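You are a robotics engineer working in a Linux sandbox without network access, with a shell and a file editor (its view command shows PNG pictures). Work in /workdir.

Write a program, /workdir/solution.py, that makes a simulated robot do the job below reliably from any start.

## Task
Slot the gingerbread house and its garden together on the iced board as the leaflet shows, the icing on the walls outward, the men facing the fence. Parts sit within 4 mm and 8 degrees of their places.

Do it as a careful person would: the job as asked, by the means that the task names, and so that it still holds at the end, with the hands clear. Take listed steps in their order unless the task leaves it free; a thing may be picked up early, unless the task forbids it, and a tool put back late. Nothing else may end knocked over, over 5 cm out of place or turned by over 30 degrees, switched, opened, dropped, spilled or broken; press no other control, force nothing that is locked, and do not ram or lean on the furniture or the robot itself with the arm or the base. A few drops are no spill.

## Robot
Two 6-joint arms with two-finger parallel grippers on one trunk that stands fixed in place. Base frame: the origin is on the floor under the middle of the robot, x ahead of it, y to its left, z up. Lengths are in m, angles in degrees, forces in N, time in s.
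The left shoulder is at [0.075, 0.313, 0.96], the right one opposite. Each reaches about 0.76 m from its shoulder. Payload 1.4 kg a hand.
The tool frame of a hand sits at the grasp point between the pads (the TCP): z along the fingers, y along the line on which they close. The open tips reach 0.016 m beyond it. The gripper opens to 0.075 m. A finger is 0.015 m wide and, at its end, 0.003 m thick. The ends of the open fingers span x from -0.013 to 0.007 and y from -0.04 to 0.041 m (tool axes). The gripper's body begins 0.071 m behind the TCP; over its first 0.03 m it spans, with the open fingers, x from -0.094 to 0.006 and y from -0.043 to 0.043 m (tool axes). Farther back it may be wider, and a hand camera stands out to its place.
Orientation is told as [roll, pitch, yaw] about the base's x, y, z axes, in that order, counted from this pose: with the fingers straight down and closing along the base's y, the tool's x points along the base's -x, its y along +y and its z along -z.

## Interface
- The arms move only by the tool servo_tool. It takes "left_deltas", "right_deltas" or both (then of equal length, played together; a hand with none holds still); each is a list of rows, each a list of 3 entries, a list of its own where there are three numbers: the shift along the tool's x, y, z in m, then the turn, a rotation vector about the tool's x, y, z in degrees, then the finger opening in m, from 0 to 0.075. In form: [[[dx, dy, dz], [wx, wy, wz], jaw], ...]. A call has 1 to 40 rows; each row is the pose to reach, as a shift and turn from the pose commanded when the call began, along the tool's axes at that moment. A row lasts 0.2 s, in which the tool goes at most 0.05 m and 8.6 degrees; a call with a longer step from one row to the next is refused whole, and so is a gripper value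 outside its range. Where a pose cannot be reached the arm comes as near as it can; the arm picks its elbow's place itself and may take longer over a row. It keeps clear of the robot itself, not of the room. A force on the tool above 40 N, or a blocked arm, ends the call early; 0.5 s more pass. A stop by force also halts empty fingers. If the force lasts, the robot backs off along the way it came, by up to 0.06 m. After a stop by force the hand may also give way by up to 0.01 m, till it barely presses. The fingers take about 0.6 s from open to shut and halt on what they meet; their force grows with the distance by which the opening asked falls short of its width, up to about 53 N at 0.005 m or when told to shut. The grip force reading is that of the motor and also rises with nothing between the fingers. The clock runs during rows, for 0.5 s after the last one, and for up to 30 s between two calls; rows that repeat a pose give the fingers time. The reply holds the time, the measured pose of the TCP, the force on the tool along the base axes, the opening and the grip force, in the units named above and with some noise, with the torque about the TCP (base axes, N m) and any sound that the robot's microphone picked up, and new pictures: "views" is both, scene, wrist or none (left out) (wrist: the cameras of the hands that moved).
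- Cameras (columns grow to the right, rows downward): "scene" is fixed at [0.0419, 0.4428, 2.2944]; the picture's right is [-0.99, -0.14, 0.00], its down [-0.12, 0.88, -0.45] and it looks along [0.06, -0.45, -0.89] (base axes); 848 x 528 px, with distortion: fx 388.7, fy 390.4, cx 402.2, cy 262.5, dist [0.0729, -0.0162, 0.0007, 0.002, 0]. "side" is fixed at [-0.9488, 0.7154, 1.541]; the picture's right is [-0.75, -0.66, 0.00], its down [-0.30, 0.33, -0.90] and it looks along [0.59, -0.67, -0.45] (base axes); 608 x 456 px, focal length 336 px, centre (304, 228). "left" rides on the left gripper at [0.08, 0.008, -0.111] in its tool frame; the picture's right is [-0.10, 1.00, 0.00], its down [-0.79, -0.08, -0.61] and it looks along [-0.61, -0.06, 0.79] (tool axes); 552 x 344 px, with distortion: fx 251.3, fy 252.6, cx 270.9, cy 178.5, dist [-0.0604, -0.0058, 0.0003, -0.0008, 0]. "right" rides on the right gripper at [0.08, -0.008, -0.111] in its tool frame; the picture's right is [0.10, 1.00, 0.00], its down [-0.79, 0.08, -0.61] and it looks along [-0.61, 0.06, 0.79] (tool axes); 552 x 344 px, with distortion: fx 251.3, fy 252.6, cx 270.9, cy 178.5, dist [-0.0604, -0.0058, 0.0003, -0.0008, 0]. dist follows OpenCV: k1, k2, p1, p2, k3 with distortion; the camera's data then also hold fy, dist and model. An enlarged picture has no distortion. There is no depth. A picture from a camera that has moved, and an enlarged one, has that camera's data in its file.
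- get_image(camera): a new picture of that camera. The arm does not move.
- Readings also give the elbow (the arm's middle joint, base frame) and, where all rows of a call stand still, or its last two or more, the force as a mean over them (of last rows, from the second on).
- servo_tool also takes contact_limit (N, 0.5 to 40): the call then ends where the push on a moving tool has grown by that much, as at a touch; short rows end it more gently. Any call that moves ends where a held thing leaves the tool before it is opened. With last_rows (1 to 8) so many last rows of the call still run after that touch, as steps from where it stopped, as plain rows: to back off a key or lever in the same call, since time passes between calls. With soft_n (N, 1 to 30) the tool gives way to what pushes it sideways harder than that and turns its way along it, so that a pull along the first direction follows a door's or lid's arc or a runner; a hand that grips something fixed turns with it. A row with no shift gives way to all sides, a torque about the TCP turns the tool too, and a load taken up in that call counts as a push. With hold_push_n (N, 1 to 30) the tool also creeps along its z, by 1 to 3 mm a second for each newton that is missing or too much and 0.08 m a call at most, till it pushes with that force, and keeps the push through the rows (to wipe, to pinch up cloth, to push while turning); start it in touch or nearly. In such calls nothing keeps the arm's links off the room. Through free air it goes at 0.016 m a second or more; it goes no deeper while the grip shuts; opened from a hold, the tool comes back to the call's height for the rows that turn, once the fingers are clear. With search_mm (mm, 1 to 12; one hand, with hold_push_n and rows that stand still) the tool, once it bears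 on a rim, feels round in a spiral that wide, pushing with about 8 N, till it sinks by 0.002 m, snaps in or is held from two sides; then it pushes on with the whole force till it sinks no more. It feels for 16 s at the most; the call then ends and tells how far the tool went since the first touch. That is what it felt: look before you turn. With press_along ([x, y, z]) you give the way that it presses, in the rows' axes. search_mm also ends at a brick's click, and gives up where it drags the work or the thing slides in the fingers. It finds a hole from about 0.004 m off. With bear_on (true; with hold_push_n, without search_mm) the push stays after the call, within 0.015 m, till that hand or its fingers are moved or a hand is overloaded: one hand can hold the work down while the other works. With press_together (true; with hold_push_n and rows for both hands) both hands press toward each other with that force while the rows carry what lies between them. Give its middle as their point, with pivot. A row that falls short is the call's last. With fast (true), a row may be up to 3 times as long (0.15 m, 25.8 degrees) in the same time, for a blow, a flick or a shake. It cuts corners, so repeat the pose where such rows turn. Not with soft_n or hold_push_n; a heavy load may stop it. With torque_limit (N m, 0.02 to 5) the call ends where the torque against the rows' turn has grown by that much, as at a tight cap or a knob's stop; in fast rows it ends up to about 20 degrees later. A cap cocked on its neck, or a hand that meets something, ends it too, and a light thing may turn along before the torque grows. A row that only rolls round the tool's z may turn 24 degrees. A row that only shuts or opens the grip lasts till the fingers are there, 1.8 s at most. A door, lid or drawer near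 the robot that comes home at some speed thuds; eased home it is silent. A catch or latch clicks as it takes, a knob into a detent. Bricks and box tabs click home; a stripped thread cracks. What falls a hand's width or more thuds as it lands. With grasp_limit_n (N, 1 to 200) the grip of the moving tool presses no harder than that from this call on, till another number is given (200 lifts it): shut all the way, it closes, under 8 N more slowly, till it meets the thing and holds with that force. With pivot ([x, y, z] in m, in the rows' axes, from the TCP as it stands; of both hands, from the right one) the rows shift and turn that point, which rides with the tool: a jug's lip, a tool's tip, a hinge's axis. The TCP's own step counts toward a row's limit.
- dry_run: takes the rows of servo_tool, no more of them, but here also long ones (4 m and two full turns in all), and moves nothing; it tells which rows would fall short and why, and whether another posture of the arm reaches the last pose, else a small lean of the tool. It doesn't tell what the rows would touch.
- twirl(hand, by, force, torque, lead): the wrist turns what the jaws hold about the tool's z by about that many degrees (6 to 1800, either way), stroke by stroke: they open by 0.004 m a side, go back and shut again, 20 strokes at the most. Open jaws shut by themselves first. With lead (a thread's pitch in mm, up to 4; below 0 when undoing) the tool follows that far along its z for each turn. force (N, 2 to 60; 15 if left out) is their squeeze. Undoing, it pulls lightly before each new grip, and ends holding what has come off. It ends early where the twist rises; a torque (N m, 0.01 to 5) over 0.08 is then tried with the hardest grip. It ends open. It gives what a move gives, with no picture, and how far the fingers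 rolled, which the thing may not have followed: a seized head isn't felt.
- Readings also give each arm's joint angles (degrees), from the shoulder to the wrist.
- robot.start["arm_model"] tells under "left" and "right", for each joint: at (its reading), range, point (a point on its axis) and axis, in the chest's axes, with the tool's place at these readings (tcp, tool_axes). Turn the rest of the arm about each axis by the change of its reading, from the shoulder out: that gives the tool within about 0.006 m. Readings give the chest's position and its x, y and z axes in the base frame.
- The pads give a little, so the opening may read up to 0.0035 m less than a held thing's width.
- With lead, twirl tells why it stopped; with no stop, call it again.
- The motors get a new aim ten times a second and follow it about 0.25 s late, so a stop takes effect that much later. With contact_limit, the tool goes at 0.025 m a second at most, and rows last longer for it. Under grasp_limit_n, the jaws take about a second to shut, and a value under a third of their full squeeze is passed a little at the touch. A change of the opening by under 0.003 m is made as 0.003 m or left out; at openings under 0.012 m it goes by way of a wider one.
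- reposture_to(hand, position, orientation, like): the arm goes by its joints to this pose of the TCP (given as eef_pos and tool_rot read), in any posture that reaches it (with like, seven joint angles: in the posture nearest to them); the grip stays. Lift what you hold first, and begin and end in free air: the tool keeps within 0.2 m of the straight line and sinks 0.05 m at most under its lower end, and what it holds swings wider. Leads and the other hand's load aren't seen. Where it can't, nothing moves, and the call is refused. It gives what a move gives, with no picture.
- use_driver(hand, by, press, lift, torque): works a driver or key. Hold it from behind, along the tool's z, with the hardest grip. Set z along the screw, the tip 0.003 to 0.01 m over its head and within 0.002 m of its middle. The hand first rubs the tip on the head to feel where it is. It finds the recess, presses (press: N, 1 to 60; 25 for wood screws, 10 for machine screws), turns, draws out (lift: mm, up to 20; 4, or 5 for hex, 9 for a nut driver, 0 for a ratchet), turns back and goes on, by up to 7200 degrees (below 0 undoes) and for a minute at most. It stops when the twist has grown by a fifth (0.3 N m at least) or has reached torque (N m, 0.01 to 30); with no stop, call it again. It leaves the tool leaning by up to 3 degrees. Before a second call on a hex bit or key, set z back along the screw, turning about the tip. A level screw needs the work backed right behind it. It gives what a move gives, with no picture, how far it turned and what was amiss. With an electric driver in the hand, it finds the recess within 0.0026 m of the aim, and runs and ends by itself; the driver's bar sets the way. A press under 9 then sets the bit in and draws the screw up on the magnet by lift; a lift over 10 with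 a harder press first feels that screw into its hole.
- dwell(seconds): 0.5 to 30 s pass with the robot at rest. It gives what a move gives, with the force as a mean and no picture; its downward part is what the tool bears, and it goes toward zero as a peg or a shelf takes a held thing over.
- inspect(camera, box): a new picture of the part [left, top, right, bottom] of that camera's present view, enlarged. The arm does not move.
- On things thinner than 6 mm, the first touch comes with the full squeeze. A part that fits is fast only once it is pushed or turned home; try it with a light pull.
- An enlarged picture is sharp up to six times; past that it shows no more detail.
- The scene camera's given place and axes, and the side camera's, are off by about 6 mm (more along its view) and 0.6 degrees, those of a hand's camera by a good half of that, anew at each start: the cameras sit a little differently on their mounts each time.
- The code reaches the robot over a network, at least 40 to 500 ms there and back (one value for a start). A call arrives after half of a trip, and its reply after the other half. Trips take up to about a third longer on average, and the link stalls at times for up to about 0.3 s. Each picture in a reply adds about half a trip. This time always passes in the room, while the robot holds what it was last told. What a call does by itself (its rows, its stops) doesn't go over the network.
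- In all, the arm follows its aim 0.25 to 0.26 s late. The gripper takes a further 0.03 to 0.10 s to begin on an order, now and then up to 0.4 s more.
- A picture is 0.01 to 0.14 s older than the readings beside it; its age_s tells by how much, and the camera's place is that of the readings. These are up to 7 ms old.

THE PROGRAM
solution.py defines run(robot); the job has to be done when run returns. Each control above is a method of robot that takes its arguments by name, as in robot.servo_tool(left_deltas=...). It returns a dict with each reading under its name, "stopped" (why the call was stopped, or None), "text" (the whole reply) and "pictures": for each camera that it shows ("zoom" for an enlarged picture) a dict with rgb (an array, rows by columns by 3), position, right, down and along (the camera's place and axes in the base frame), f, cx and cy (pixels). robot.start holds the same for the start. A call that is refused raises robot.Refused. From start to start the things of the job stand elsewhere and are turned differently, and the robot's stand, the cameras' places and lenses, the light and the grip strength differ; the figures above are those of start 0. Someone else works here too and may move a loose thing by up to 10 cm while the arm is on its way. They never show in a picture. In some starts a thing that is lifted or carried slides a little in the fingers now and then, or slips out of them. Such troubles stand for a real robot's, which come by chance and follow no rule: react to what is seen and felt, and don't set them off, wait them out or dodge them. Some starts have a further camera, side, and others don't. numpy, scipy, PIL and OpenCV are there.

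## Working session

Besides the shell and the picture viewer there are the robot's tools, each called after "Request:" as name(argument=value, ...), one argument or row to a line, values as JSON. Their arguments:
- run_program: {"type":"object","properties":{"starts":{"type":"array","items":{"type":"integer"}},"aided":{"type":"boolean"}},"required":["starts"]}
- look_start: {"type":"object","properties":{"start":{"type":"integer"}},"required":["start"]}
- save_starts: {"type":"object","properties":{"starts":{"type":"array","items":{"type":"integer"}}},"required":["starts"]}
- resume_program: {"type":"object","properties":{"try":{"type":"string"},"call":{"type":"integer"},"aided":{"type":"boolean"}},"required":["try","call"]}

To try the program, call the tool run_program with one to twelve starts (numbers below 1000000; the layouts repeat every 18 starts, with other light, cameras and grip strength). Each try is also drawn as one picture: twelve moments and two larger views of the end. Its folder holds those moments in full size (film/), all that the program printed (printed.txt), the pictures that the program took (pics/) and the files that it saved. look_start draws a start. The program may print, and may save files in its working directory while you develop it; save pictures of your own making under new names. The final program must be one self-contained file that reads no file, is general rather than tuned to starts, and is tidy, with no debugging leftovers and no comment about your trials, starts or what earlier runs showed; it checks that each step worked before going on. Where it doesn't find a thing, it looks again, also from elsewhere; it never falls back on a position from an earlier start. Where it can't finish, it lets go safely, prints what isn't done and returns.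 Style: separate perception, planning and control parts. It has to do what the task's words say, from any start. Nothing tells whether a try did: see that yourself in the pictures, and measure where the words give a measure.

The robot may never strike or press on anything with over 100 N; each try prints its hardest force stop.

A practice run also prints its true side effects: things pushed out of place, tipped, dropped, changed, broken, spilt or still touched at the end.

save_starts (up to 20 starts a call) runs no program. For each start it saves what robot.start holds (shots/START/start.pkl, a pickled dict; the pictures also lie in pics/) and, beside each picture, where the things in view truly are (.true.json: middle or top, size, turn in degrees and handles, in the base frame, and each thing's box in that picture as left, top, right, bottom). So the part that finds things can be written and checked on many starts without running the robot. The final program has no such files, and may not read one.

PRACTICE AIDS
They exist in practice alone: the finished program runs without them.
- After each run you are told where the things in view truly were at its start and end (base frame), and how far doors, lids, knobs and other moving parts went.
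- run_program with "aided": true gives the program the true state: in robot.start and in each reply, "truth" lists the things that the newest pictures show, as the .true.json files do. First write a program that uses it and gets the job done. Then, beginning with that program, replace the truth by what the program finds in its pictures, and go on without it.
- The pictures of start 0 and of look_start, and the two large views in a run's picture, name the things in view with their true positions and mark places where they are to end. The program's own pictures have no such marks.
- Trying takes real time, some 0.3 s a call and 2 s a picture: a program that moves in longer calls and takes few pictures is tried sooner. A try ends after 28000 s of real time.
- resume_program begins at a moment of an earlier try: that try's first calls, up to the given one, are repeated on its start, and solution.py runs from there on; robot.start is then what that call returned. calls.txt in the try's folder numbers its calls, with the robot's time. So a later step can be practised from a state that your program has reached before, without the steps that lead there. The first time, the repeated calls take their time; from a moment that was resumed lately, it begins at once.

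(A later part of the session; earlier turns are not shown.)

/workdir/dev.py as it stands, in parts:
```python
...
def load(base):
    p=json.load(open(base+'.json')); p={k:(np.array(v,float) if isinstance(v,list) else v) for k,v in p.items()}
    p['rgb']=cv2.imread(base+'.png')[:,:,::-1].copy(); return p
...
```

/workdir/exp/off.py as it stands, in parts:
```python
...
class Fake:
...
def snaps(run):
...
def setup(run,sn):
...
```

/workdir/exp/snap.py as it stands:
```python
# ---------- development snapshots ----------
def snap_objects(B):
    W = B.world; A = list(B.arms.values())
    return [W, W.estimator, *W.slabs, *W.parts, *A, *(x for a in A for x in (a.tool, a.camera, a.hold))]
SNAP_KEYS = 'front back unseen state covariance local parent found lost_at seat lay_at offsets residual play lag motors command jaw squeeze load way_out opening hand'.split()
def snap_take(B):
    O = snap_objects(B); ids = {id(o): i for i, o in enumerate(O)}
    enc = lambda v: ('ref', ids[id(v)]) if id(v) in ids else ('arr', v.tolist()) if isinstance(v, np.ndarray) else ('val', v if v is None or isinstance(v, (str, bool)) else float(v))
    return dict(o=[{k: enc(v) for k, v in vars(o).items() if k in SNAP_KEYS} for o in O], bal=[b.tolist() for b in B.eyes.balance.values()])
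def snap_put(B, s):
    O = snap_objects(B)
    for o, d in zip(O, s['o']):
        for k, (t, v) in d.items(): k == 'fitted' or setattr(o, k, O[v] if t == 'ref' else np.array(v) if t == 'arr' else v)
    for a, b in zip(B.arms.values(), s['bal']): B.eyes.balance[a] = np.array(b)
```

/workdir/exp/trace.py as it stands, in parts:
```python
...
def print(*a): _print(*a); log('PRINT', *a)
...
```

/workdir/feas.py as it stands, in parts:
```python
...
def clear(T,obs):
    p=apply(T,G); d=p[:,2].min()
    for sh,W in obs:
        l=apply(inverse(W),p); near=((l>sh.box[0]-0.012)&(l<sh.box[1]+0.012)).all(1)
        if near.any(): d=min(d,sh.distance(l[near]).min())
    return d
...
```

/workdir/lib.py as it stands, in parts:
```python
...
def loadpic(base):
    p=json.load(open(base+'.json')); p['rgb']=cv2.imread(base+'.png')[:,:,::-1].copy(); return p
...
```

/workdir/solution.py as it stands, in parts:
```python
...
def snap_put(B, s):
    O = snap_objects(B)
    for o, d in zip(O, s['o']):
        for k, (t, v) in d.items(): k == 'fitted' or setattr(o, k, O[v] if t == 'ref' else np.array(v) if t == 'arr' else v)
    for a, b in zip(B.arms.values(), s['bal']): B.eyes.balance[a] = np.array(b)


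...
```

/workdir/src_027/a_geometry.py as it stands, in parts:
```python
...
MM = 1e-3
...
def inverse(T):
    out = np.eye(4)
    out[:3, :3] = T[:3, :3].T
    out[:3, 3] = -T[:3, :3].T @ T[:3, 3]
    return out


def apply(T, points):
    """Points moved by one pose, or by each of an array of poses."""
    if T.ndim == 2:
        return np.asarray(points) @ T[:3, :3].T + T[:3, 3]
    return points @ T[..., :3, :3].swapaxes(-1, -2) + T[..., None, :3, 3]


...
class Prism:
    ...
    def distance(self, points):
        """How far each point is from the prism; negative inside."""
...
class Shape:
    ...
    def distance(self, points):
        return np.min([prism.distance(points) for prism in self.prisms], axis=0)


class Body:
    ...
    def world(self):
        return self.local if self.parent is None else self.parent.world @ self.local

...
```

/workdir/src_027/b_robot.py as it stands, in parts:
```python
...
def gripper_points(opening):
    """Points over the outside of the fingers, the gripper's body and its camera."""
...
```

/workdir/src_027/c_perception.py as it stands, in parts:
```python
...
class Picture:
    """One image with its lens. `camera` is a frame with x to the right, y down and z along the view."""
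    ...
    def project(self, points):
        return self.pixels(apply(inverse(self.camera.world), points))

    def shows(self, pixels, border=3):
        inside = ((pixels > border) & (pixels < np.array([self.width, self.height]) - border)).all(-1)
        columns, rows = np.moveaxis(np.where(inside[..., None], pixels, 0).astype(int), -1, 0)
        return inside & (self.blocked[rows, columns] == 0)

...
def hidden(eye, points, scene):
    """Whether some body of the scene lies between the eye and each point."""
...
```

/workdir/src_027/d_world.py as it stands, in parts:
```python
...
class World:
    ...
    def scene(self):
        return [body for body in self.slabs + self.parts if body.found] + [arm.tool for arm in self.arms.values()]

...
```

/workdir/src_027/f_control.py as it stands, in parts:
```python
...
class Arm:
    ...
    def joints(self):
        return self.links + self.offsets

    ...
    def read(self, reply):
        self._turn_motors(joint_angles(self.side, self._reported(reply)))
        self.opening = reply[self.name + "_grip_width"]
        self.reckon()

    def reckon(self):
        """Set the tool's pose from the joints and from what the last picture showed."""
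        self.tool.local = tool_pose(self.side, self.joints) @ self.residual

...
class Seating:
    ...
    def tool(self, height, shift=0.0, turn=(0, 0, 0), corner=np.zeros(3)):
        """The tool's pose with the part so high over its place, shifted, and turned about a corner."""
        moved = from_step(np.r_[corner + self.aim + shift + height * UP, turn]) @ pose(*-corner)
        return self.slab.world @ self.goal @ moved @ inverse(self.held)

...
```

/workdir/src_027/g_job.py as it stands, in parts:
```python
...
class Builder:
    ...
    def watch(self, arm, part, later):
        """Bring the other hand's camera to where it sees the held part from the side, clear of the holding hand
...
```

```bash
cd /workdir && cat sh.py; ls runs/027_start14 | grep '^o_' | sed -n '55,130p' | tr '\n' ' '; sed -n '/examine left ridge stick/,$p' runs/027_start14/log.txt | grep -E '> carry|examine|PRINT' | cut -c1-120 | head -40
```

```text
import sys,glob,cv2,numpy as np
run=sorted(glob.glob('/workdir/runs/%s*'%sys.argv[1].rstrip('/')))[0]; fs=[]
for n in sys.argv[2:]:
    fs+=sorted(glob.glob(run+'/o_%03d_*.jpg'%int(n))) if n.isdigit() else sorted(glob.glob(run+'/'+n))
cols=1 if len(fs)==1 else 2 if len(fs)<=4 else 3; w={1:1104,2:800,3:552}[cols]
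ims=[cv2.resize(cv2.imread(f),(w,int(w*.623)),interpolation=cv2.INTER_AREA) for f in fs]
for i,f in zip(ims,fs): cv2.putText(i,f.split('/')[-1][:-4],(4,16),0,.5,(0,255,255),1)
while len(ims)%cols: ims.append(ims[0]*0)
cv2.imwrite('/workdir/v/a.png',np.vstack([np.hstack(ims[r:r+cols]) for r in range(0,len(ims),cols)]))
o_035_refit_z.jpg o_036_align.jpg o_037_watch.jpg o_037_watch_z.jpg o_038_align.jpg o_039_exam.jpg o_039_exam_z.jpg o_040_refit.jpg o_040_refit_z.jpg o_041_align.jpg o_042_watch.jpg o_042_watch_z.jpg o_043_align.jpg o_044_exam.jpg o_044_exam_z.jpg o_045_refit.jpg o_045_refit_z.jpg o_046_align.jpg o_047_watch.jpg o_047_watch_z.jpg o_048_exam.jpg o_048_exam_z.jpg o_049_align.jpg o_050_watch.jpg o_050_watch_z.jpg o_051_align.jpg o_052_exam.jpg o_052_exam_z.jpg o_053_align.jpg o_054_watch.jpg o_054_watch_z.jpg o_055_exam.jpg o_055_exam_z.jpg o_056_exam.jpg o_056_exam_z.jpg o_057_exam.jpg o_057_exam_z.jpg o_058_align.jpg o_059_watch.jpg o_059_watch_z.jpg o_060_align.jpg o_061_exam.jpg o_061_exam_z.jpg o_062_align.jpg o_063_watch.jpg o_063_watch_z.jpg o_064_align.jpg o_065_exam.jpg o_065_exam_z.jpg o_066_align.jpg o_067_watch.jpg o_067_watch_z.jpg o_068_align.jpg o_069_exam.jpg o_069_exam_z.jpg o_070_align.jpg o_071_watch.jpg o_071_watch_z.jpg o_072_align.jpg o_073_exam.jpg o_073_exam_z.jpg o_074_align.jpg o_075_watch.jpg o_075_watch_z.jpg o_076_align.jpg o_077_align.jpg o_078_watch.jpg o_078_watch_z.jpg o_079_align.jpg o_080_watch.jpg o_080_watch_z.jpg o_081_align.jpg o_082_watch.jpg o_082_watch_z.jpg o_083_align.jpg o_084_watch.jpg   502   examine left ridge stick 0.93 [-0.8 -0.1 0.1 -0.0 -0.1 -0.1] sits #48 
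  502  > carry short tree board
  559   examine left short tree 0.64 [-0.3 -0.0 -0.1 -0.4 -0.0 -0.5] sits #52 
  559  > carry tall tree board
  607   examine left tall tree 0.81 [-0.4 -1.5 -0.6 0.4 -0.1 0.3] sits #55 
  607   examine left short tree 0.78 [5.1 1.0 6.1 -1.5 8.3 -0.4] OFF #56 
  619   examine left short tree 0.66 [-0.2 1.1 -0.6 -2.1 -0.0 0.2] sits #57 
  619  > carry left man board
  672   examine left left man 0.64 [-0.3 0.5 -0.2 -0.0 -0.3 0.2] sits #61 
  672  > carry right man board
  729   examine right right man 0.67 [0.6 1.4 -0.4 -1.4 0.2 -0.2] sits #65 
  729  > carry left fence board
  779   examine left left fence 0.98 [0.5 -0.5 0.3 0.9 0.4 -0.6] sits #69 
  779  > carry right fence board
  833   examine right right fence 0.61 [-0.1 -0.1 -0.0 -0.6 -0.1 0.0] sits #73 
  833  > carry left post board
  886  PRINT left post: it does not go in
  888  > carry left post board
  916  PRINT left post: it does not go in
  919  > carry left post board
  949  PRINT left post: it does not go in
  952  > carry left post board
  979  PRINT left post: it does not go in
  982  > carry left post left rack
 1018  PRINT stow: it does not go in
 1022  > carry right post board
 1071  PRINT right post: it does not go in
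 1074  > carry right post board
 1104  PRINT right post: it does not go in
 1106  > carry right post board
 1140  PRINT right post: it does not go in
 1142  > carry right post board
 1172  PRINT right post: it does not go in
 1175  > carry right post right rack
 1210  PRINT t 1210 calls 507 real 1822 cpu 106 fitted: 1111111111111100
```

View /workdir/runs/027_start9/film.png

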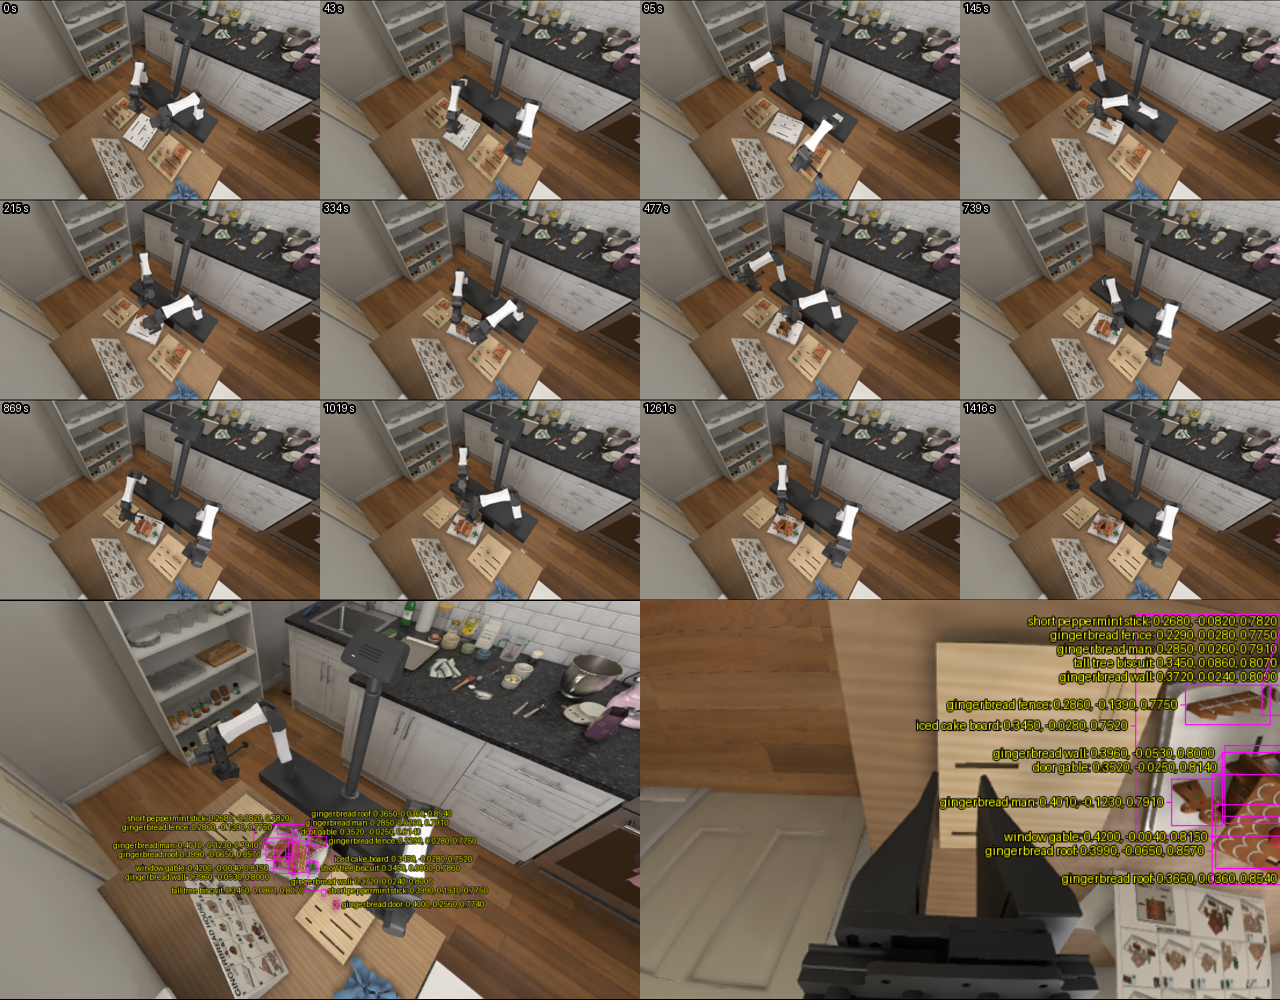

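```bash
cd /workdir && python sh.py 027_start14 o_048_exam_z.jpg o_052_exam.jpg o_055_exam.jpg o_061_exam.jpg o_065_exam.jpg o_069_exam.jpg o_073_exam.jpg o_075_watch.jpg o_084_watch.jpg
```

```text
(no output)
```

View /workdir/v/a.png

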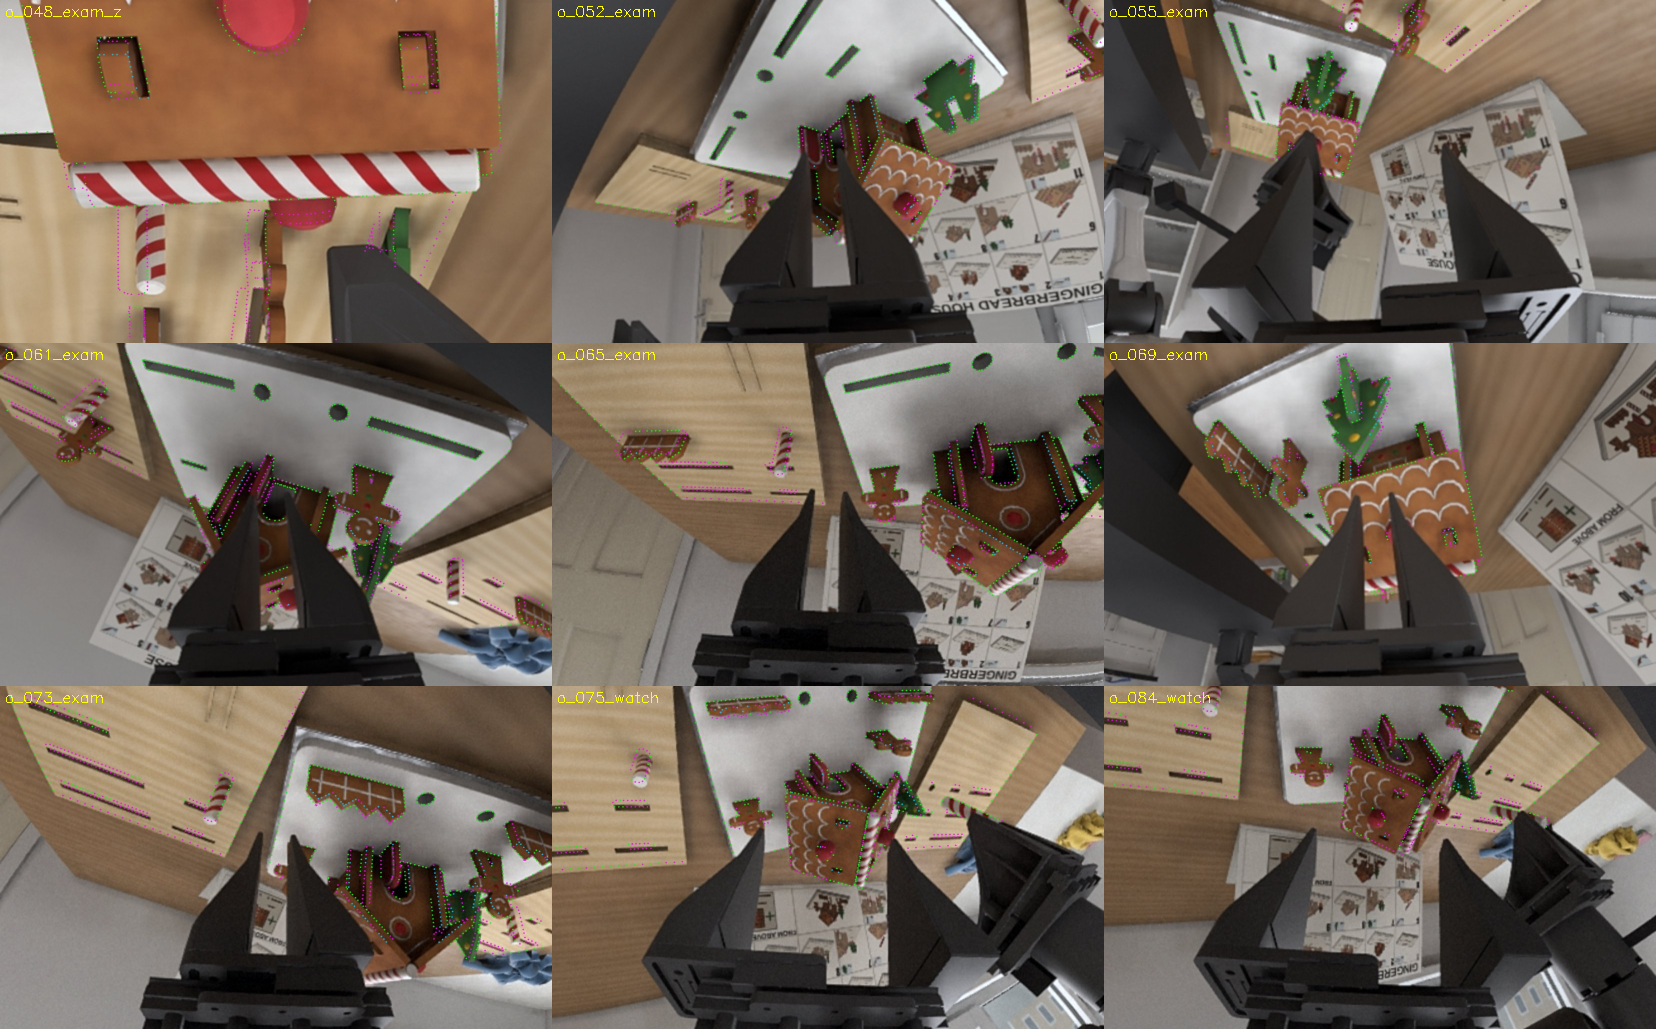

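```bash
cd /workdir && ls runs/027_start9/film runs/027_start3/film; ls runs/027_start9/o_* | tail -8; ls runs/027_start17/o_* | tail -8; cat runs/027_start9/printed.txt | tail -5
```

```text
runs/027_start3/film:
00_0s.png
01_40s.png
02_91s.png
03_130s.png
04_187s.png
05_292s.png
06_405s.png
07_622s.png
08_736s.png
09_867s.png
10_1073s.png
11_1242s.png

runs/027_start9/film:
00_0s.png
01_43s.png
02_95s.png
03_145s.png
04_215s.png
05_334s.png
06_477s.png
07_739s.png
08_869s.png
09_1019s.png
10_1261s.png
11_1416s.png
runs/027_start9/o_100_watch_z.jpg
runs/027_start9/o_101_align.jpg
runs/027_start9/o_102_align.jpg
runs/027_start9/o_103_watch.jpg
runs/027_start9/o_103_watch_z.jpg
runs/027_start9/o_104_align.jpg
runs/027_start9/o_105_exam.jpg
runs/027_start9/o_105_exam_z.jpg
runs/027_start17/o_100_watch_z.jpg
runs/027_start17/o_101_exam.jpg
runs/027_start17/o_101_exam_z.jpg
runs/027_start17/o_102_align.jpg
runs/027_start17/o_103_watch.jpg
runs/027_start17/o_103_watch_z.jpg
runs/027_start17/o_104_exam.jpg
runs/027_start17/o_104_exam_z.jpg
left post: it does not go in
right post: it does not go in
right post: it does not go in
right post: it does not go in
t 1416 calls 601 real 2257 cpu 125 fitted: 1111011111111101
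```

```bash
cd /workdir && python - <<'E'
import cv2,numpy as np
ims=[cv2.imread(f'runs/027_start{s}/film.png')[600:] for s in (3,14,17)]
cv2.imwrite('v/a.png',np.vstack(ims))
E
```

```text
(no output)
```

View /workdir/v/a.png

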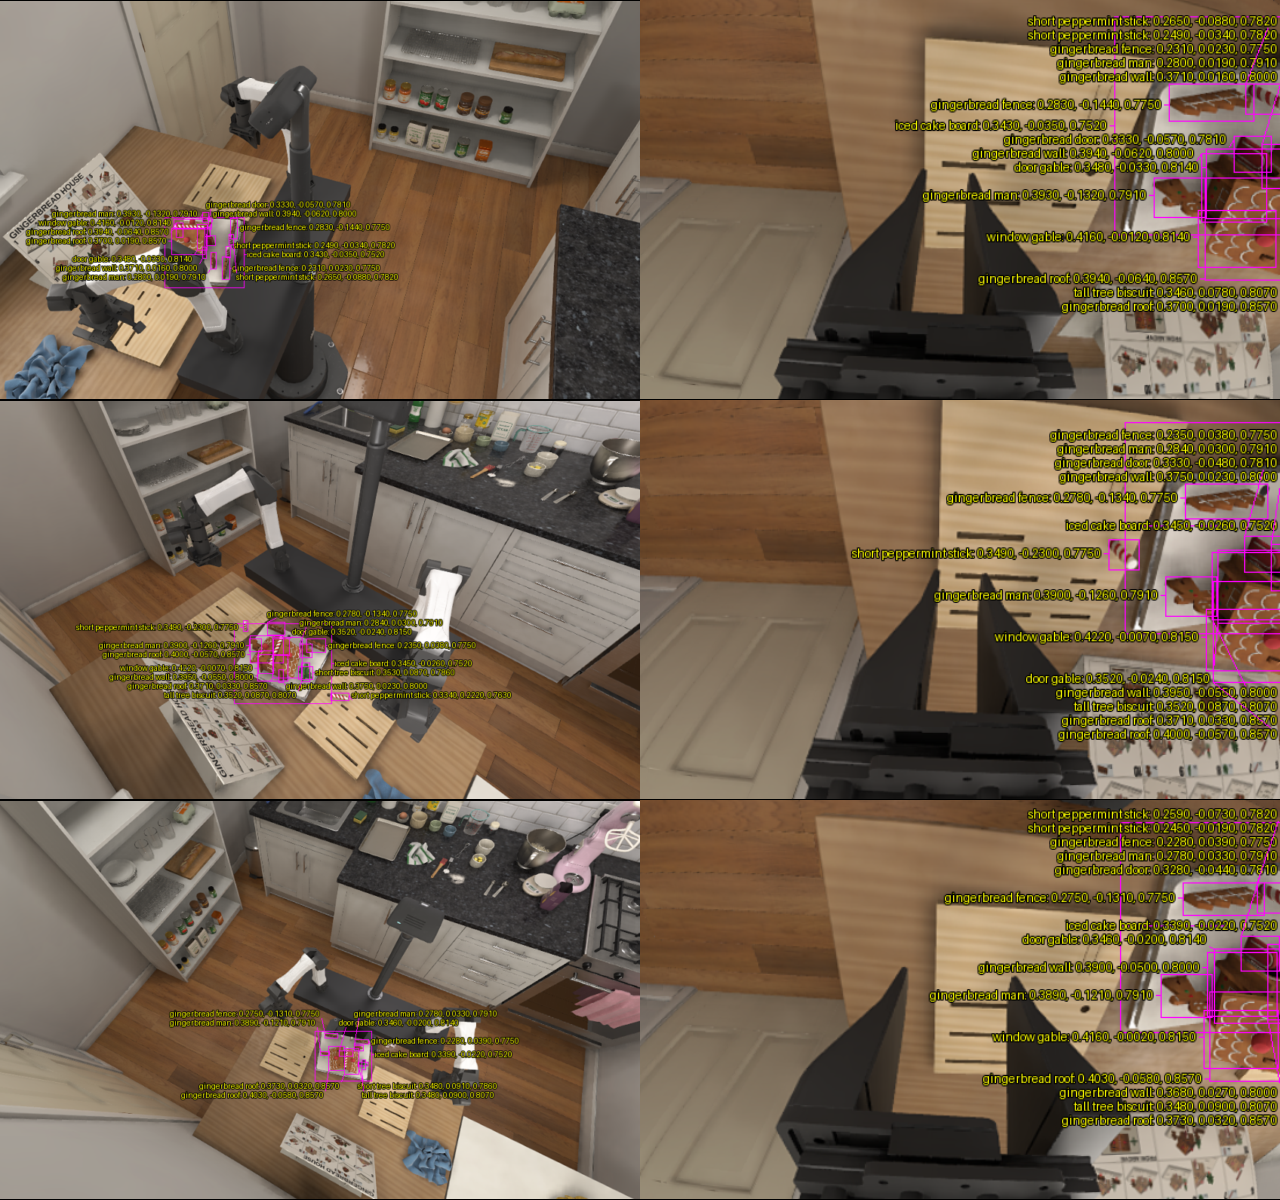

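```bash
cd /workdir && python - <<'E'
import cv2,numpy as np,glob
fs=['runs/027_start9/o_103_watch.jpg','runs/027_start9/o_105_exam.jpg','runs/027_start17/o_103_watch.jpg','runs/027_start17/o_104_exam.jpg']+sorted(glob.glob('runs/027_start14/o_*watch.jpg'))[-3:-1]
ims=[cv2.resize(cv2.imread(f),(828,516),interpolation=cv2.INTER_AREA) for f in fs]
for i,f in zip(ims,fs): cv2.putText(i,f[9:],(4,16),0,.5,(0,255,255),1)
cv2.imwrite('v/a.png',np.vstack([np.hstack(ims[r:r+2]) for r in (0,2,4)]))
E
```

```text
(no output)
```

View /workdir/v/a.png

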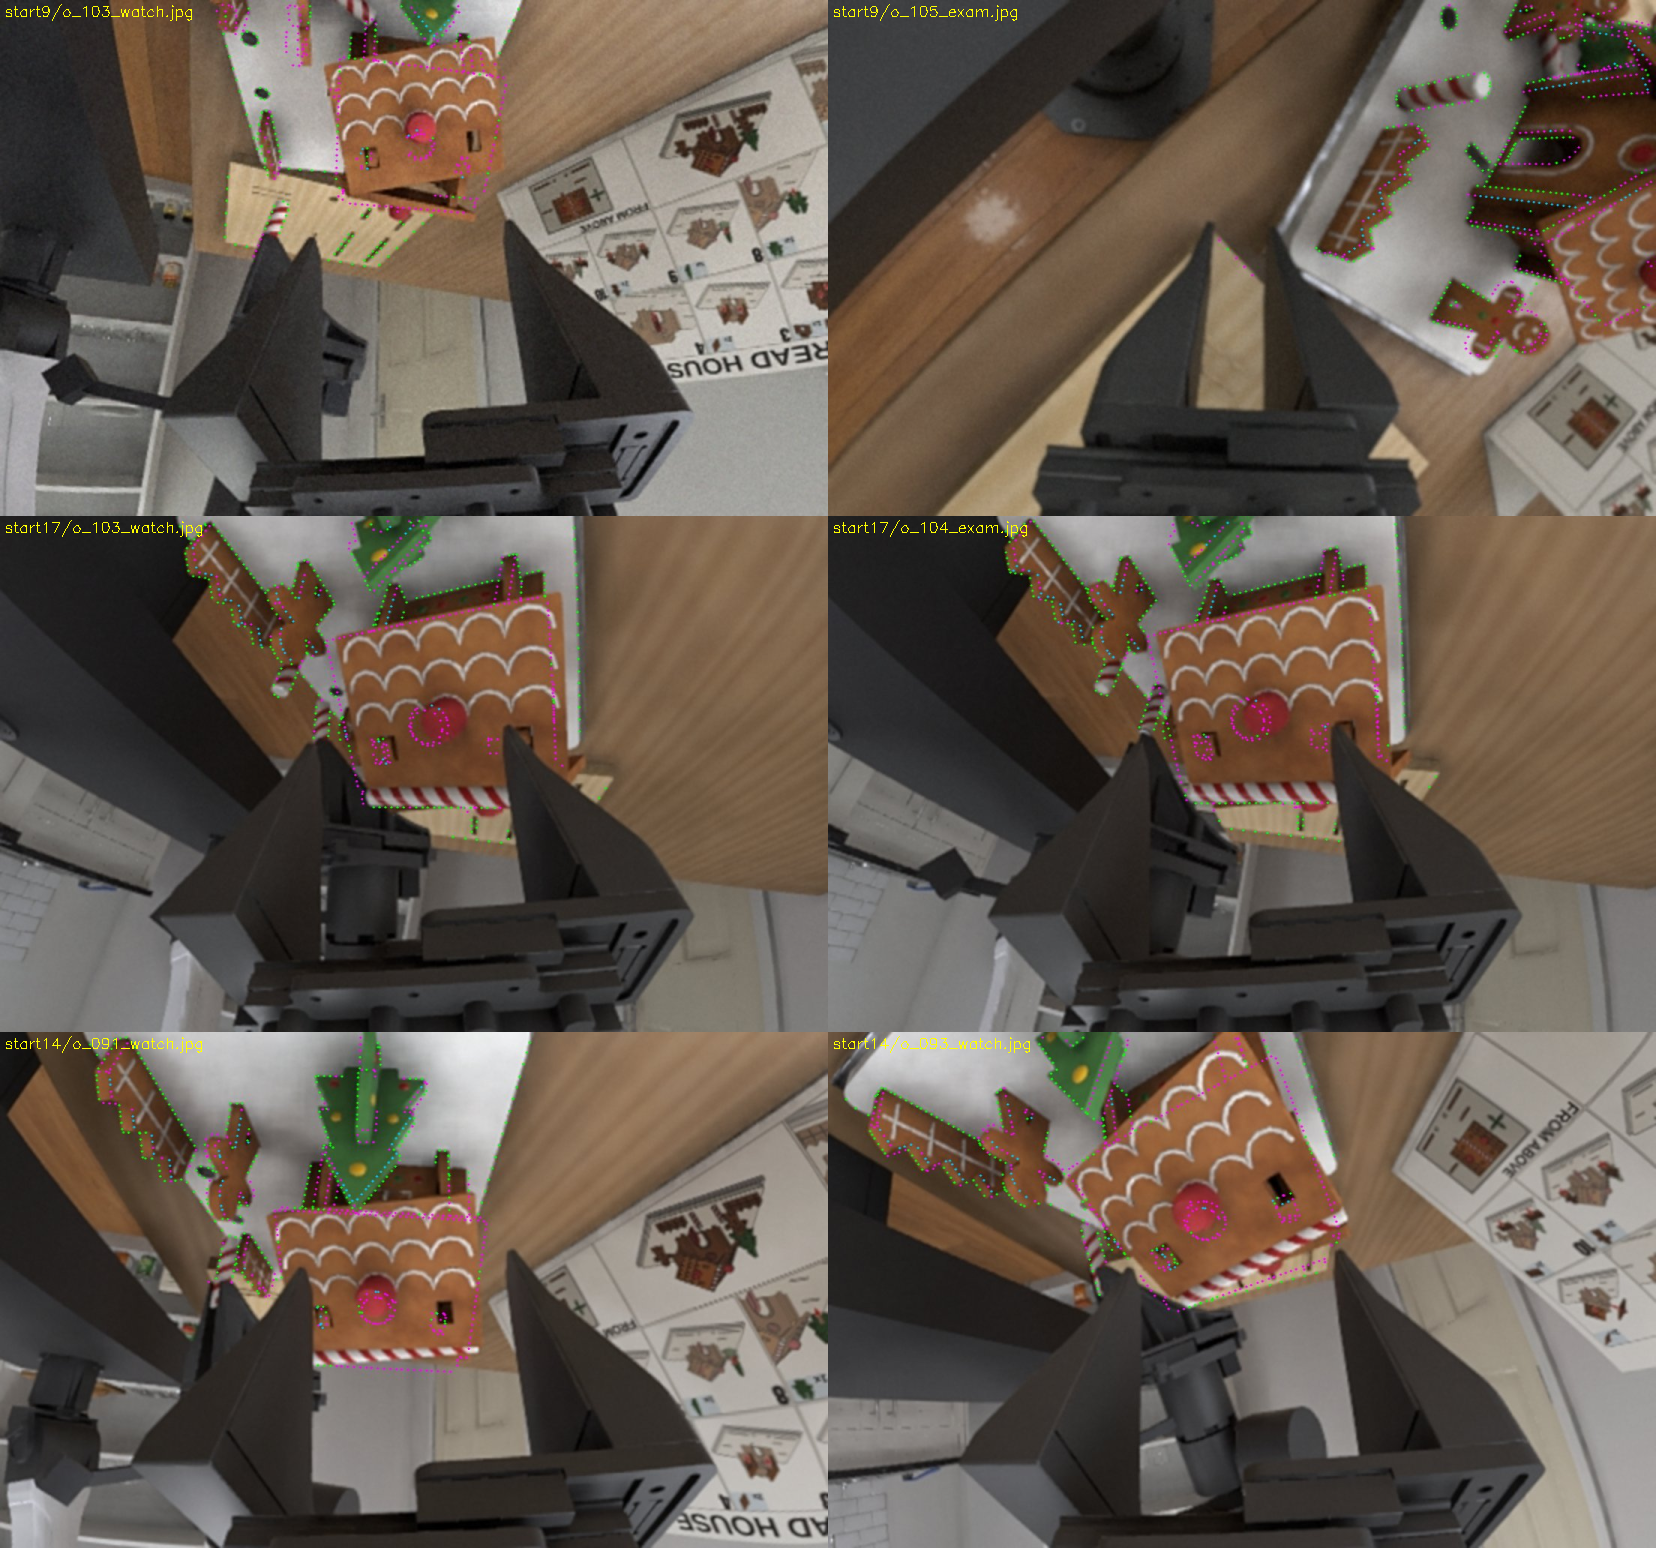

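```bash
cd /workdir && cat exp/off.py; cat src/b_robot.py | sed -n '60,139p'
```

```text
"offline perception harness: replays stored pictures with the world state at that moment"
import sys,os,time; sys.path.insert(0,'/workdir')
exec(open('/workdir/lib.py').read()); exec(open('/workdir/exp/snap.py').read())
class Fake:
    Refused=Exception
    def __init__(s,run): s.run=run; s.start=pickle.load(open('/workdir/shots/0/start.pkl','rb')); s.next={}
    def get_image(s,camera): return dict(pictures={camera:loadpic(s.next[camera])})
    def inspect(s,camera,box):
        d=loadpic(s.next[camera]); l,t,r,b=box; k=552/(r-l); f=d['f']*k; cx=(d['cx']-l)*k; cy=(d['cy']-t)*k
        K=np.array([[d['f'],0,d['cx']-.5],[0,d.get('fy',d['f']),d['cy']-.5],[0,0,1]]); K2=np.array([[f,0,cx-.5],[0,f,cy-.5],[0,0,1]])
        m=cv2.initUndistortRectifyMap(K,np.array(d['dist']),None,K2,(552,int((b-t)*k)),cv2.CV_32FC1)
        return dict(pictures=dict(zoom=dict(rgb=cv2.remap(d['rgb'],*m,cv2.INTER_CUBIC),f=f,cx=cx,cy=cy)))
def snaps(run):
    out=[]
    with open(run+'/snaps.pkl','rb') as f:
        while True:
            try: out.append(pickle.load(f))
            except EOFError: break
    files=sorted((f[:-4] for f in glob.glob(run+'/pics/*.png') if '/000_' not in f),key=lambda f:int(os.path.basename(f).split('_')[0]))
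    for s,f in zip([s for s in out if s['tag']=='pic'],files): s['file']=f
    return out
def mmdeg(s): return '[%s]' % ' '.join('%.1f' % v for v in np.r_[s[:3] / MM, s[3:] / DEG])
def setup(run,sn):
    R=Fake(run); B=Builder(R); snap_put(B,sn['s']); R.next[sn['cam']]=sn['file']
    for p in B.world.parts:
        if hasattr(p,'slotted'):
            p.seat=None
            if p.parent in B.world.slabs and p.slotted:
                c=(p.goal if p.parent is B.world.board else p.home)@p.kind.turns
                p.seat=min(c,key=lambda T:np.linalg.norm(gap(T,p.local)[3:]))
    return B,B.arms[sn['cam']]
def main_slab(B,arm):
    pic=B.eyes.latest[arm]; c=arm.camera.world; p=c[:3,3]+c[:3,2]*(B.world.table-c[2,3])/min(c[2,2],-.3)
    if arm.load is None: return min(B.world.slabs,key=lambda s:np.linalg.norm(apply(s.world,s.shape.box.mean(0))-(p+arm.tool.world[:3,3])/2))
    return min(B.world.slabs,key=lambda s:np.linalg.norm(apply(s.world,s.shape.box.mean(0))-arm.tool.world[:3,3]))
def view(B,arm,k=2,pic=None,bodies=None):
    pic=pic or B.eyes.latest[arm]; sc=B.world.scene(); cs=[Contour(pic,b,sc) for b in bodies or sc]
    for c in cs: c.match(3)
    return draw(pic,cs,k)
def crop(im,pic,pts,k=2,size=(400,400),pad=15):
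    px=pic.project(pts); c=(px.min(0)+px.max(0))/2*k; r=(np.ptp(px,axis=0).max()/2+pad)*k
    return cv2.resize(cv2.getRectSubPix(np.ascontiguousarray(im),(int(2*r),int(2*r)),(float(c[0]),float(c[1]))),size,interpolation=cv2.INTER_CUBIC)
    wrist = T[..., :3, 3] - HAND_LENGTH * z - TCP_OUT * x - ARM_BASE * [1, side, 1]
    azimuth = np.arctan2(wrist[..., 1], wrist[..., 0])
    out, across = arm_plane(azimuth)
    lean = np.arctan2(dot(z, out), -z[..., 2])
    far = dot(wrist, out) - SHOULDER_OUT - WRIST * np.sin(lean)
    high = wrist[..., 2] + WRIST * np.cos(lean)
    bend = np.arccos(np.clip((far ** 2 + high ** 2 - UPPER_ARM ** 2 - FOREARM ** 2) / (2 * UPPER_ARM * FOREARM), -1, 1))
    shoulder = np.arctan2(far, high) - np.arctan2(FOREARM * np.sin(bend), UPPER_ARM + FOREARM * np.cos(bend))
    elbow = bend + FOREARM_BEND
    back = -np.cos(lean)[..., None] * out - np.sin(lean)[..., None] * UP
    return np.stack([-side * azimuth, shoulder, elbow, np.pi - shoulder - elbow - lean,
                     np.pi / 2 + side * np.arcsin(np.clip(dot(z, across), -1, 1)),
                     -side * np.arctan2(dot(x, np.cross(z, back)), dot(x, back))], -1)


def joint_margin(joints):
    """Degrees by which the joints keep off their stops, and the elbow off the straight arm."""
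    stops = np.minimum(joints - JOINT_RANGE[:, 0], JOINT_RANGE[:, 1] - joints).min(-1)
    return np.minimum(stops, (joints[..., 2] - FOREARM_BEND) / 2 - 6 * DEG) / DEG


def jacobian(side, joints):
    """Shift and turn of the tool, in its own axes, for a unit turn of each joint."""
    here = tool_pose(side, joints)
    return np.array([gap(here, T) for T in tool_pose(side, joints + np.eye(6) * 1e-5)]).T / 1e-5


# A finger (mm, tool frame): the x of its flat front, its thickness by z, and the x of its back by z.
FINGER_FRONT, FINGER_END = 5.4, 13.7
FINGER_THICKNESS = [(2.9, FINGER_END), (2.9, 12), (7.6, -14), (14.4, -30), (22.7, -50), (23.3, -58), (23.3, -66)]
FINGER_BACK = [(-6.6, FINGER_END), (-9.4, 10), (-18.1, 0), (-27.9, -15), (-37.4, -30), (-48.5, -45), (-72, -55),
               (-94, -66)]


def finger_shape(side):
    """The two faces of a finger that make its outline for the hand's camera, with its pad at y = 0."""
    front = [(0, -66), (0, FINGER_END), *((side * y, z) for y, z in FINGER_THICKNESS)]
    pad = [(FINGER_FRONT, -66), (FINGER_FRONT, FINGER_END), *FINGER_BACK]
    return Shape(Prism(front, [], "x", FINGER_FRONT - 0.2, FINGER_FRONT, BLACK),
                 Prism(pad, [], "y", min(0, side * 0.2), max(0, side * 0.2), BLACK))


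FINGERS = {side: finger_shape(side) for side in (-1, 1)}
FINGER_HULL = [(-9, FINGER_END), (-94, -64)]
GRIPPER = Shape(Prism([(FINGER_FRONT, -66), (FINGER_FRONT, FINGER_END), *FINGER_BACK], [], "y", -11, 11, BLACK),
                Prism([(8, -50), (8, -110), (-8, -110), (-8, -280), (-80, -280), (-80, -110), (-94, -110), (-94, -60),
                       (-60, -50)], [], "y", -45, 45, BLACK),
                Prism(rectangle(85, -122, 46, 48), [], "y", -32, 32, BLACK), spacing=10)
TRUNK = Body("trunk", Shape(Prism(rectangle(40, 0, 250, 900), [], "z", 790, 862, BLACK),
                            *(Prism(arc(60, y, 55, 0, 315, 8), [], "z", 862, 1020, BLACK) for y in (-300, 300)),
                            Prism(rectangle(-40, 0, 140, 140), [], "z", 0, 1500, BLACK), spacing=200))


def box_points(low, high, spacing):
    axes = [np.linspace(a, b, int(np.ceil((b - a) / spacing)) + 1) for a, b in zip(low, high)]
    grid = np.stack(np.meshgrid(*axes), -1).reshape(-1, 3)
    return grid[((grid == low) | (grid == high)).any(1)]


@functools.lru_cache
def gripper_points(opening):
    """Points over the outside of the fingers, the gripper's body and its camera."""
    parts = [box_points((-94, -45, -110), (8, 45, -70), 15), box_points((-80, -38, -200), (-8, 38, -110), 24),
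             box_points((62, -32, -146), (108, 32, -98), 12)]
    for z in (16, 12, 8, 4, 0, -5, -10, -16, -22, -29, -36, -44, -52, -60):
        thick, back = (np.interp(-z, [-p[1] for p in line], [p[0] for p in line])
                       for line in (FINGER_THICKNESS, FINGER_HULL))
        ring = box_points((back, 0, z), (FINGER_FRONT + 1, thick, z), 6 if z > -20 else 10) + [0, opening / MM / 2, 0]
        parts += [ring, ring * [1, -1, 1]]
    return np.vstack(parts) * MM


HAND_CORNERS = np.vstack([box_points((-94, -45, -110), (8, 45, -70), 52), box_points((62, -32, -146), (108, 32, -98), 64),
                          box_points((-80, -38, -200), (-8, 38, -150), 80)]) * MM


def trunk_room(side, motors):
    """How far the hand is from the trunk's plate as the robot itself reckons it, which is by its motors."""
    points = apply(tool_pose(side, motors), HAND_CORNERS)
    return np.linalg.norm(np.maximum(points[..., ::2] - TRUNK.shape.prisms[0].box[1, ::2], 0), axis=-1).min(-1)
```

```bash
cd /workdir && cat > exp/clear.py <<'E'
"clearance of hands to fitted parts at the ends of all moves"
import sys; exec(open('/workdir/exp/off.py').read())
run=sorted(glob.glob('/workdir/runs/%s*'%sys.argv[1]))[0]; lim=float(sys.argv[2]) if len(sys.argv)>2 else 6
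S=snaps(run); J=pickle.load(open(run+'/joints.pkl','rb')); B=Builder(Fake(run)); last=None; out=[]
for j in J:
    nxt=[s for s in S if s['t']>=j['t']]
    if not nxt: break
    prev=[s for s in S if s['t']<=j['t']]
    sn=nxt[0]; snap_put(B,sn['s']); arm=B.arms[j['h']]; held=arm.load
    arm.motors=j['m']; arm.reckon()
    pts=apply(arm.tool.world,gripper_points(round(max(arm.opening,.007),3)))
    loc=gripper_points(round(max(arm.opening,.007),3))
    best=(1,None)
    for p in B.world.parts:
        if p.fitted and prev and prev[-1]['s']['o'][5+B.world.parts.index(p)]['parent']==('ref',2):
            d=p.shape.distance(apply(inverse(p.world),pts)); k=d.argmin()
            if d[k]<best[0]: best=(d[k],p.name,loc[k])
    if best[0]<lim*MM:
        key=(j['h'],best[1])
        if out and out[-1][0]==key and j['t']-out[-1][2]<20:
            o=out[-1]; o[2]=j['t']
            if best[0]<o[3]: o[3],o[4]=best[0],best[2]
        else: out.append([key,j['t'],j['t'],best[0],best[2]])
for key,a,b,d,p in out: print('%4.0f-%4.0f'%(a,b),*key,'%.1f'%(d/MM),np.round(p/MM))
E
for s in 14 9 17 3; do echo == $s; python exp/clear.py 027_start$s 8; done
```

```text
== 14
 238- 238 left door gable 7.5 [  6. -22. -29.]
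 240- 240 left window gable 4.7 [-48. -19. -22.]
 241- 241 left door gable 3.1 [  6. -21. -44.]
 292- 292 right door gable 7.7 [  6.  15. -29.]
 293- 293 right window gable 4.6 [-48.  19. -22.]
 294- 294 right door gable 2.9 [  6.  21. -44.]
 295- 295 right window gable 1.2 [-56.  22. -29.]
 341- 345 left right wall 5.5 [ 6. 11. 16.]
 496- 498 right right roof -2.8 [  6. -10.  16.]
 900- 916 left left roof -3.3 [-81. -28. -52.]
 938- 979 left right roof -1.1 [-65.  45. -70.]
1006-1018 left tall tree -1.9 [-70. -38. -60.]
== 9
 287- 291 left door gable 1.3 [  6. -21. -44.]
 348- 349 right window gable 2.2 [-56.  22. -29.]
 426- 469 left door gable -3.2 [-15.  -4.   8.]
 642- 648 right right roof 0.9 [  6. -10.  16.]
 754- 754 right short tree 6.5 [  6. -11.  16.]
1066-1069 left ridge stick -2.4 [-79.  45. -70.]
1075-1075 left right roof -2.3 [-80.  29. -60.]
1082-1084 left ridge stick -2.3 [-79.  45. -70.]
1086-1089 left right roof -3.5 [-90.  29. -60.]
1091-1091 left ridge stick -1.7 [-79.  45. -83.]
1109-1112 left left roof 3.8 [-72.  26. -44.]
1116-1116 left right roof 0.8 [-63.  22. -36.]
1118-1121 left left roof 3.4 [-72.  26. -44.]
1125-1125 left right roof -0.5 [-81.  21. -52.]
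1127-1127 left ridge stick 6.1 [-90.  21. -60.]
1131-1131 left right roof -0.4 [-81.  21. -52.]
1147-1147 left ridge stick -3.0 [-79.  45. -70.]
1155-1162 left right roof -3.3 [-81.  28. -52.]
1373-1384 right right roof 4.2 [  8.  45. -70.]
1395-1404 right right fence 0.9 [-29. -10.  -5.]
== 17
 348- 350 left window gable 1.0 [-56. -22. -29.]
 384- 397 right window gable -1.5 [ 0.  8. -5.]
 447- 452 right door gable -0.7 [  6.  25. -36.]
 489- 502 left right wall 3.1 [ 6. 14. -5.]
 726- 726 right right roof 4.7 [  6. -10.  16.]
 727- 727 right left roof 2.0 [ 6. 10. 16.]
 728- 728 right right roof 1.5 [  6. -10.  16.]
 886- 886 right short tree 3.1 [ 6. 11. 16.]
1288-1312 left right roof -3.5 [-94.  45. -70.]
1313-1316 left ridge stick -3.3 [-79.  45. -83.]
1318-1324 left right roof -2.7 [-94.  45. -97.]
1370-1397 right right fence -3.3 [-29. -16.  -5.]
1401-1401 right right post 6.2 [ -4. -10.  16.]
== 3
 302- 302 left window gable 7.0 [-48. -19. -22.]
 304- 304 left door gable 5.0 [  6. -16. -36.]
 305- 305 left window gable 0.5 [-56. -15. -29.]
 358- 359 right door gable 4.6 [  6.  16. -36.]
 360- 360 right window gable 1.6 [-56.  22. -29.]
 400- 410 left right wall 5.3 [  6.  19. -22.]
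 605- 612 right right roof 0.5 [  6. -10.  16.]
 723- 724 right short tree 1.4 [ 6. 11. 16.]
1225-1229 right right fence -0.8 [-29. -10.  -5.]
```

```bash
cd /workdir
grep -h FIRM runs/027_start*/log.txt | awk '{printf "%s:%s ", $3,$4; if($3==0) print ""}'; cat > /tmp/h.py <<'E'
exec(open('/workdir/exp/off.py').read())
ims=[]
for r in ('14','3','6','17'):
    run='/workdir/runs/027_start'+r; S=[s for s in snaps(run) if s['tag']=='pic' and s['zoom']]
    best=[]
    for sn in S:
        B,arm=setup(run,sn); d=loadpic(sn['file']); pic=Picture(d,arm.camera)
        for x in (-28,28):
            P=apply(B.world.board.world,np.array([[x,-90,0],[x+6,-90,0]])*MM); px=pic.project(P)
            post=B.world.parts[14+(x>0)]
            if pic.shows(px,40).all() and not post.fitted and not hidden(arm.camera.world[:3,3],P,[b for b in B.world.scene() if not isinstance(b,Slab)]).any():
                best.append((d['f']/np.linalg.norm(P[0]-arm.camera.world[:3,3]),px[0],d['rgb']))
    best.sort(key=lambda b:-b[0])
    for k,px,rgb in best[:4]:
        rr=k*0.014; print(r,'%.1f px/mm'%(k/1e3)); ims.append(cv2.resize(cv2.getRectSubPix(np.ascontiguousarray(rgb),(int(2*rr),int(2*rr)),(float(px[0]),float(px[1]))),(300,300),interpolation=cv2.INTER_CUBIC))
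while len(ims)%4: ims.append(ims[0]*0)
cv2.imwrite('/workdir/v/a.png',np.vstack([np.hstack(ims[r:r+4]) for r in range(0,len(ims),4)])[:,:,::-1])
E
python /tmp/h.py | tr '\n' ';'
```

```text
3:6.3 6:3.6 10:-2.1 15:-4.3 22:-19.3 0:-17.7 
3:4.0 6:-1.1 10:-2.4 15:-6.6 22:-25.6 0:-24.7 
3:6.5 6:4.5 10:-1.3 15:-1.8 22:-16.2 0:-15.7 
3:3.9 6:-0.3 10:-1.0 15:-1.5 22:-24.0 0:-22.2 
3:7.6 6:5.3 10:0.5 15:-3.8 22:-14.7 0:-13.1 
3:3.6 6:-0.9 10:-2.0 15:-2.9 22:-4.3 0:1.0 
3:6.7 6:4.5 10:-1.1 15:-2.0 22:-6.2 0:-3.0 
3:6.6 6:4.2 10:-1.3 15:-4.2 3:6.5 6:2.8 10:-0.8 15:-1.5 22:-10.5 0:-7.9 Traceback (most recent call last):
  File "/tmp/h.py", line 17, in <module>
    cv2.imwrite('/workdir/v/a.png',np.vstack([np.hstack(ims[r:r+4]) for r in range(0,len(ims),4)])[:,:,::-1])
                                   ~~~~~~~~~^^^^^^^^^^^^^^^^^^^^^^^^^^^^^^^^^^^^^^^^^^^^^^^^^^^^^^
    return _nx.concatenate(arrs, 0, dtype=dtype, casting=casting)
           ~~~~~~~~~~~~~~~^^^^^^^^^^^^^^^^^^^^^^^^^^^^^^^^^^^^^^^
ValueError: need at least one array to concatenate
```

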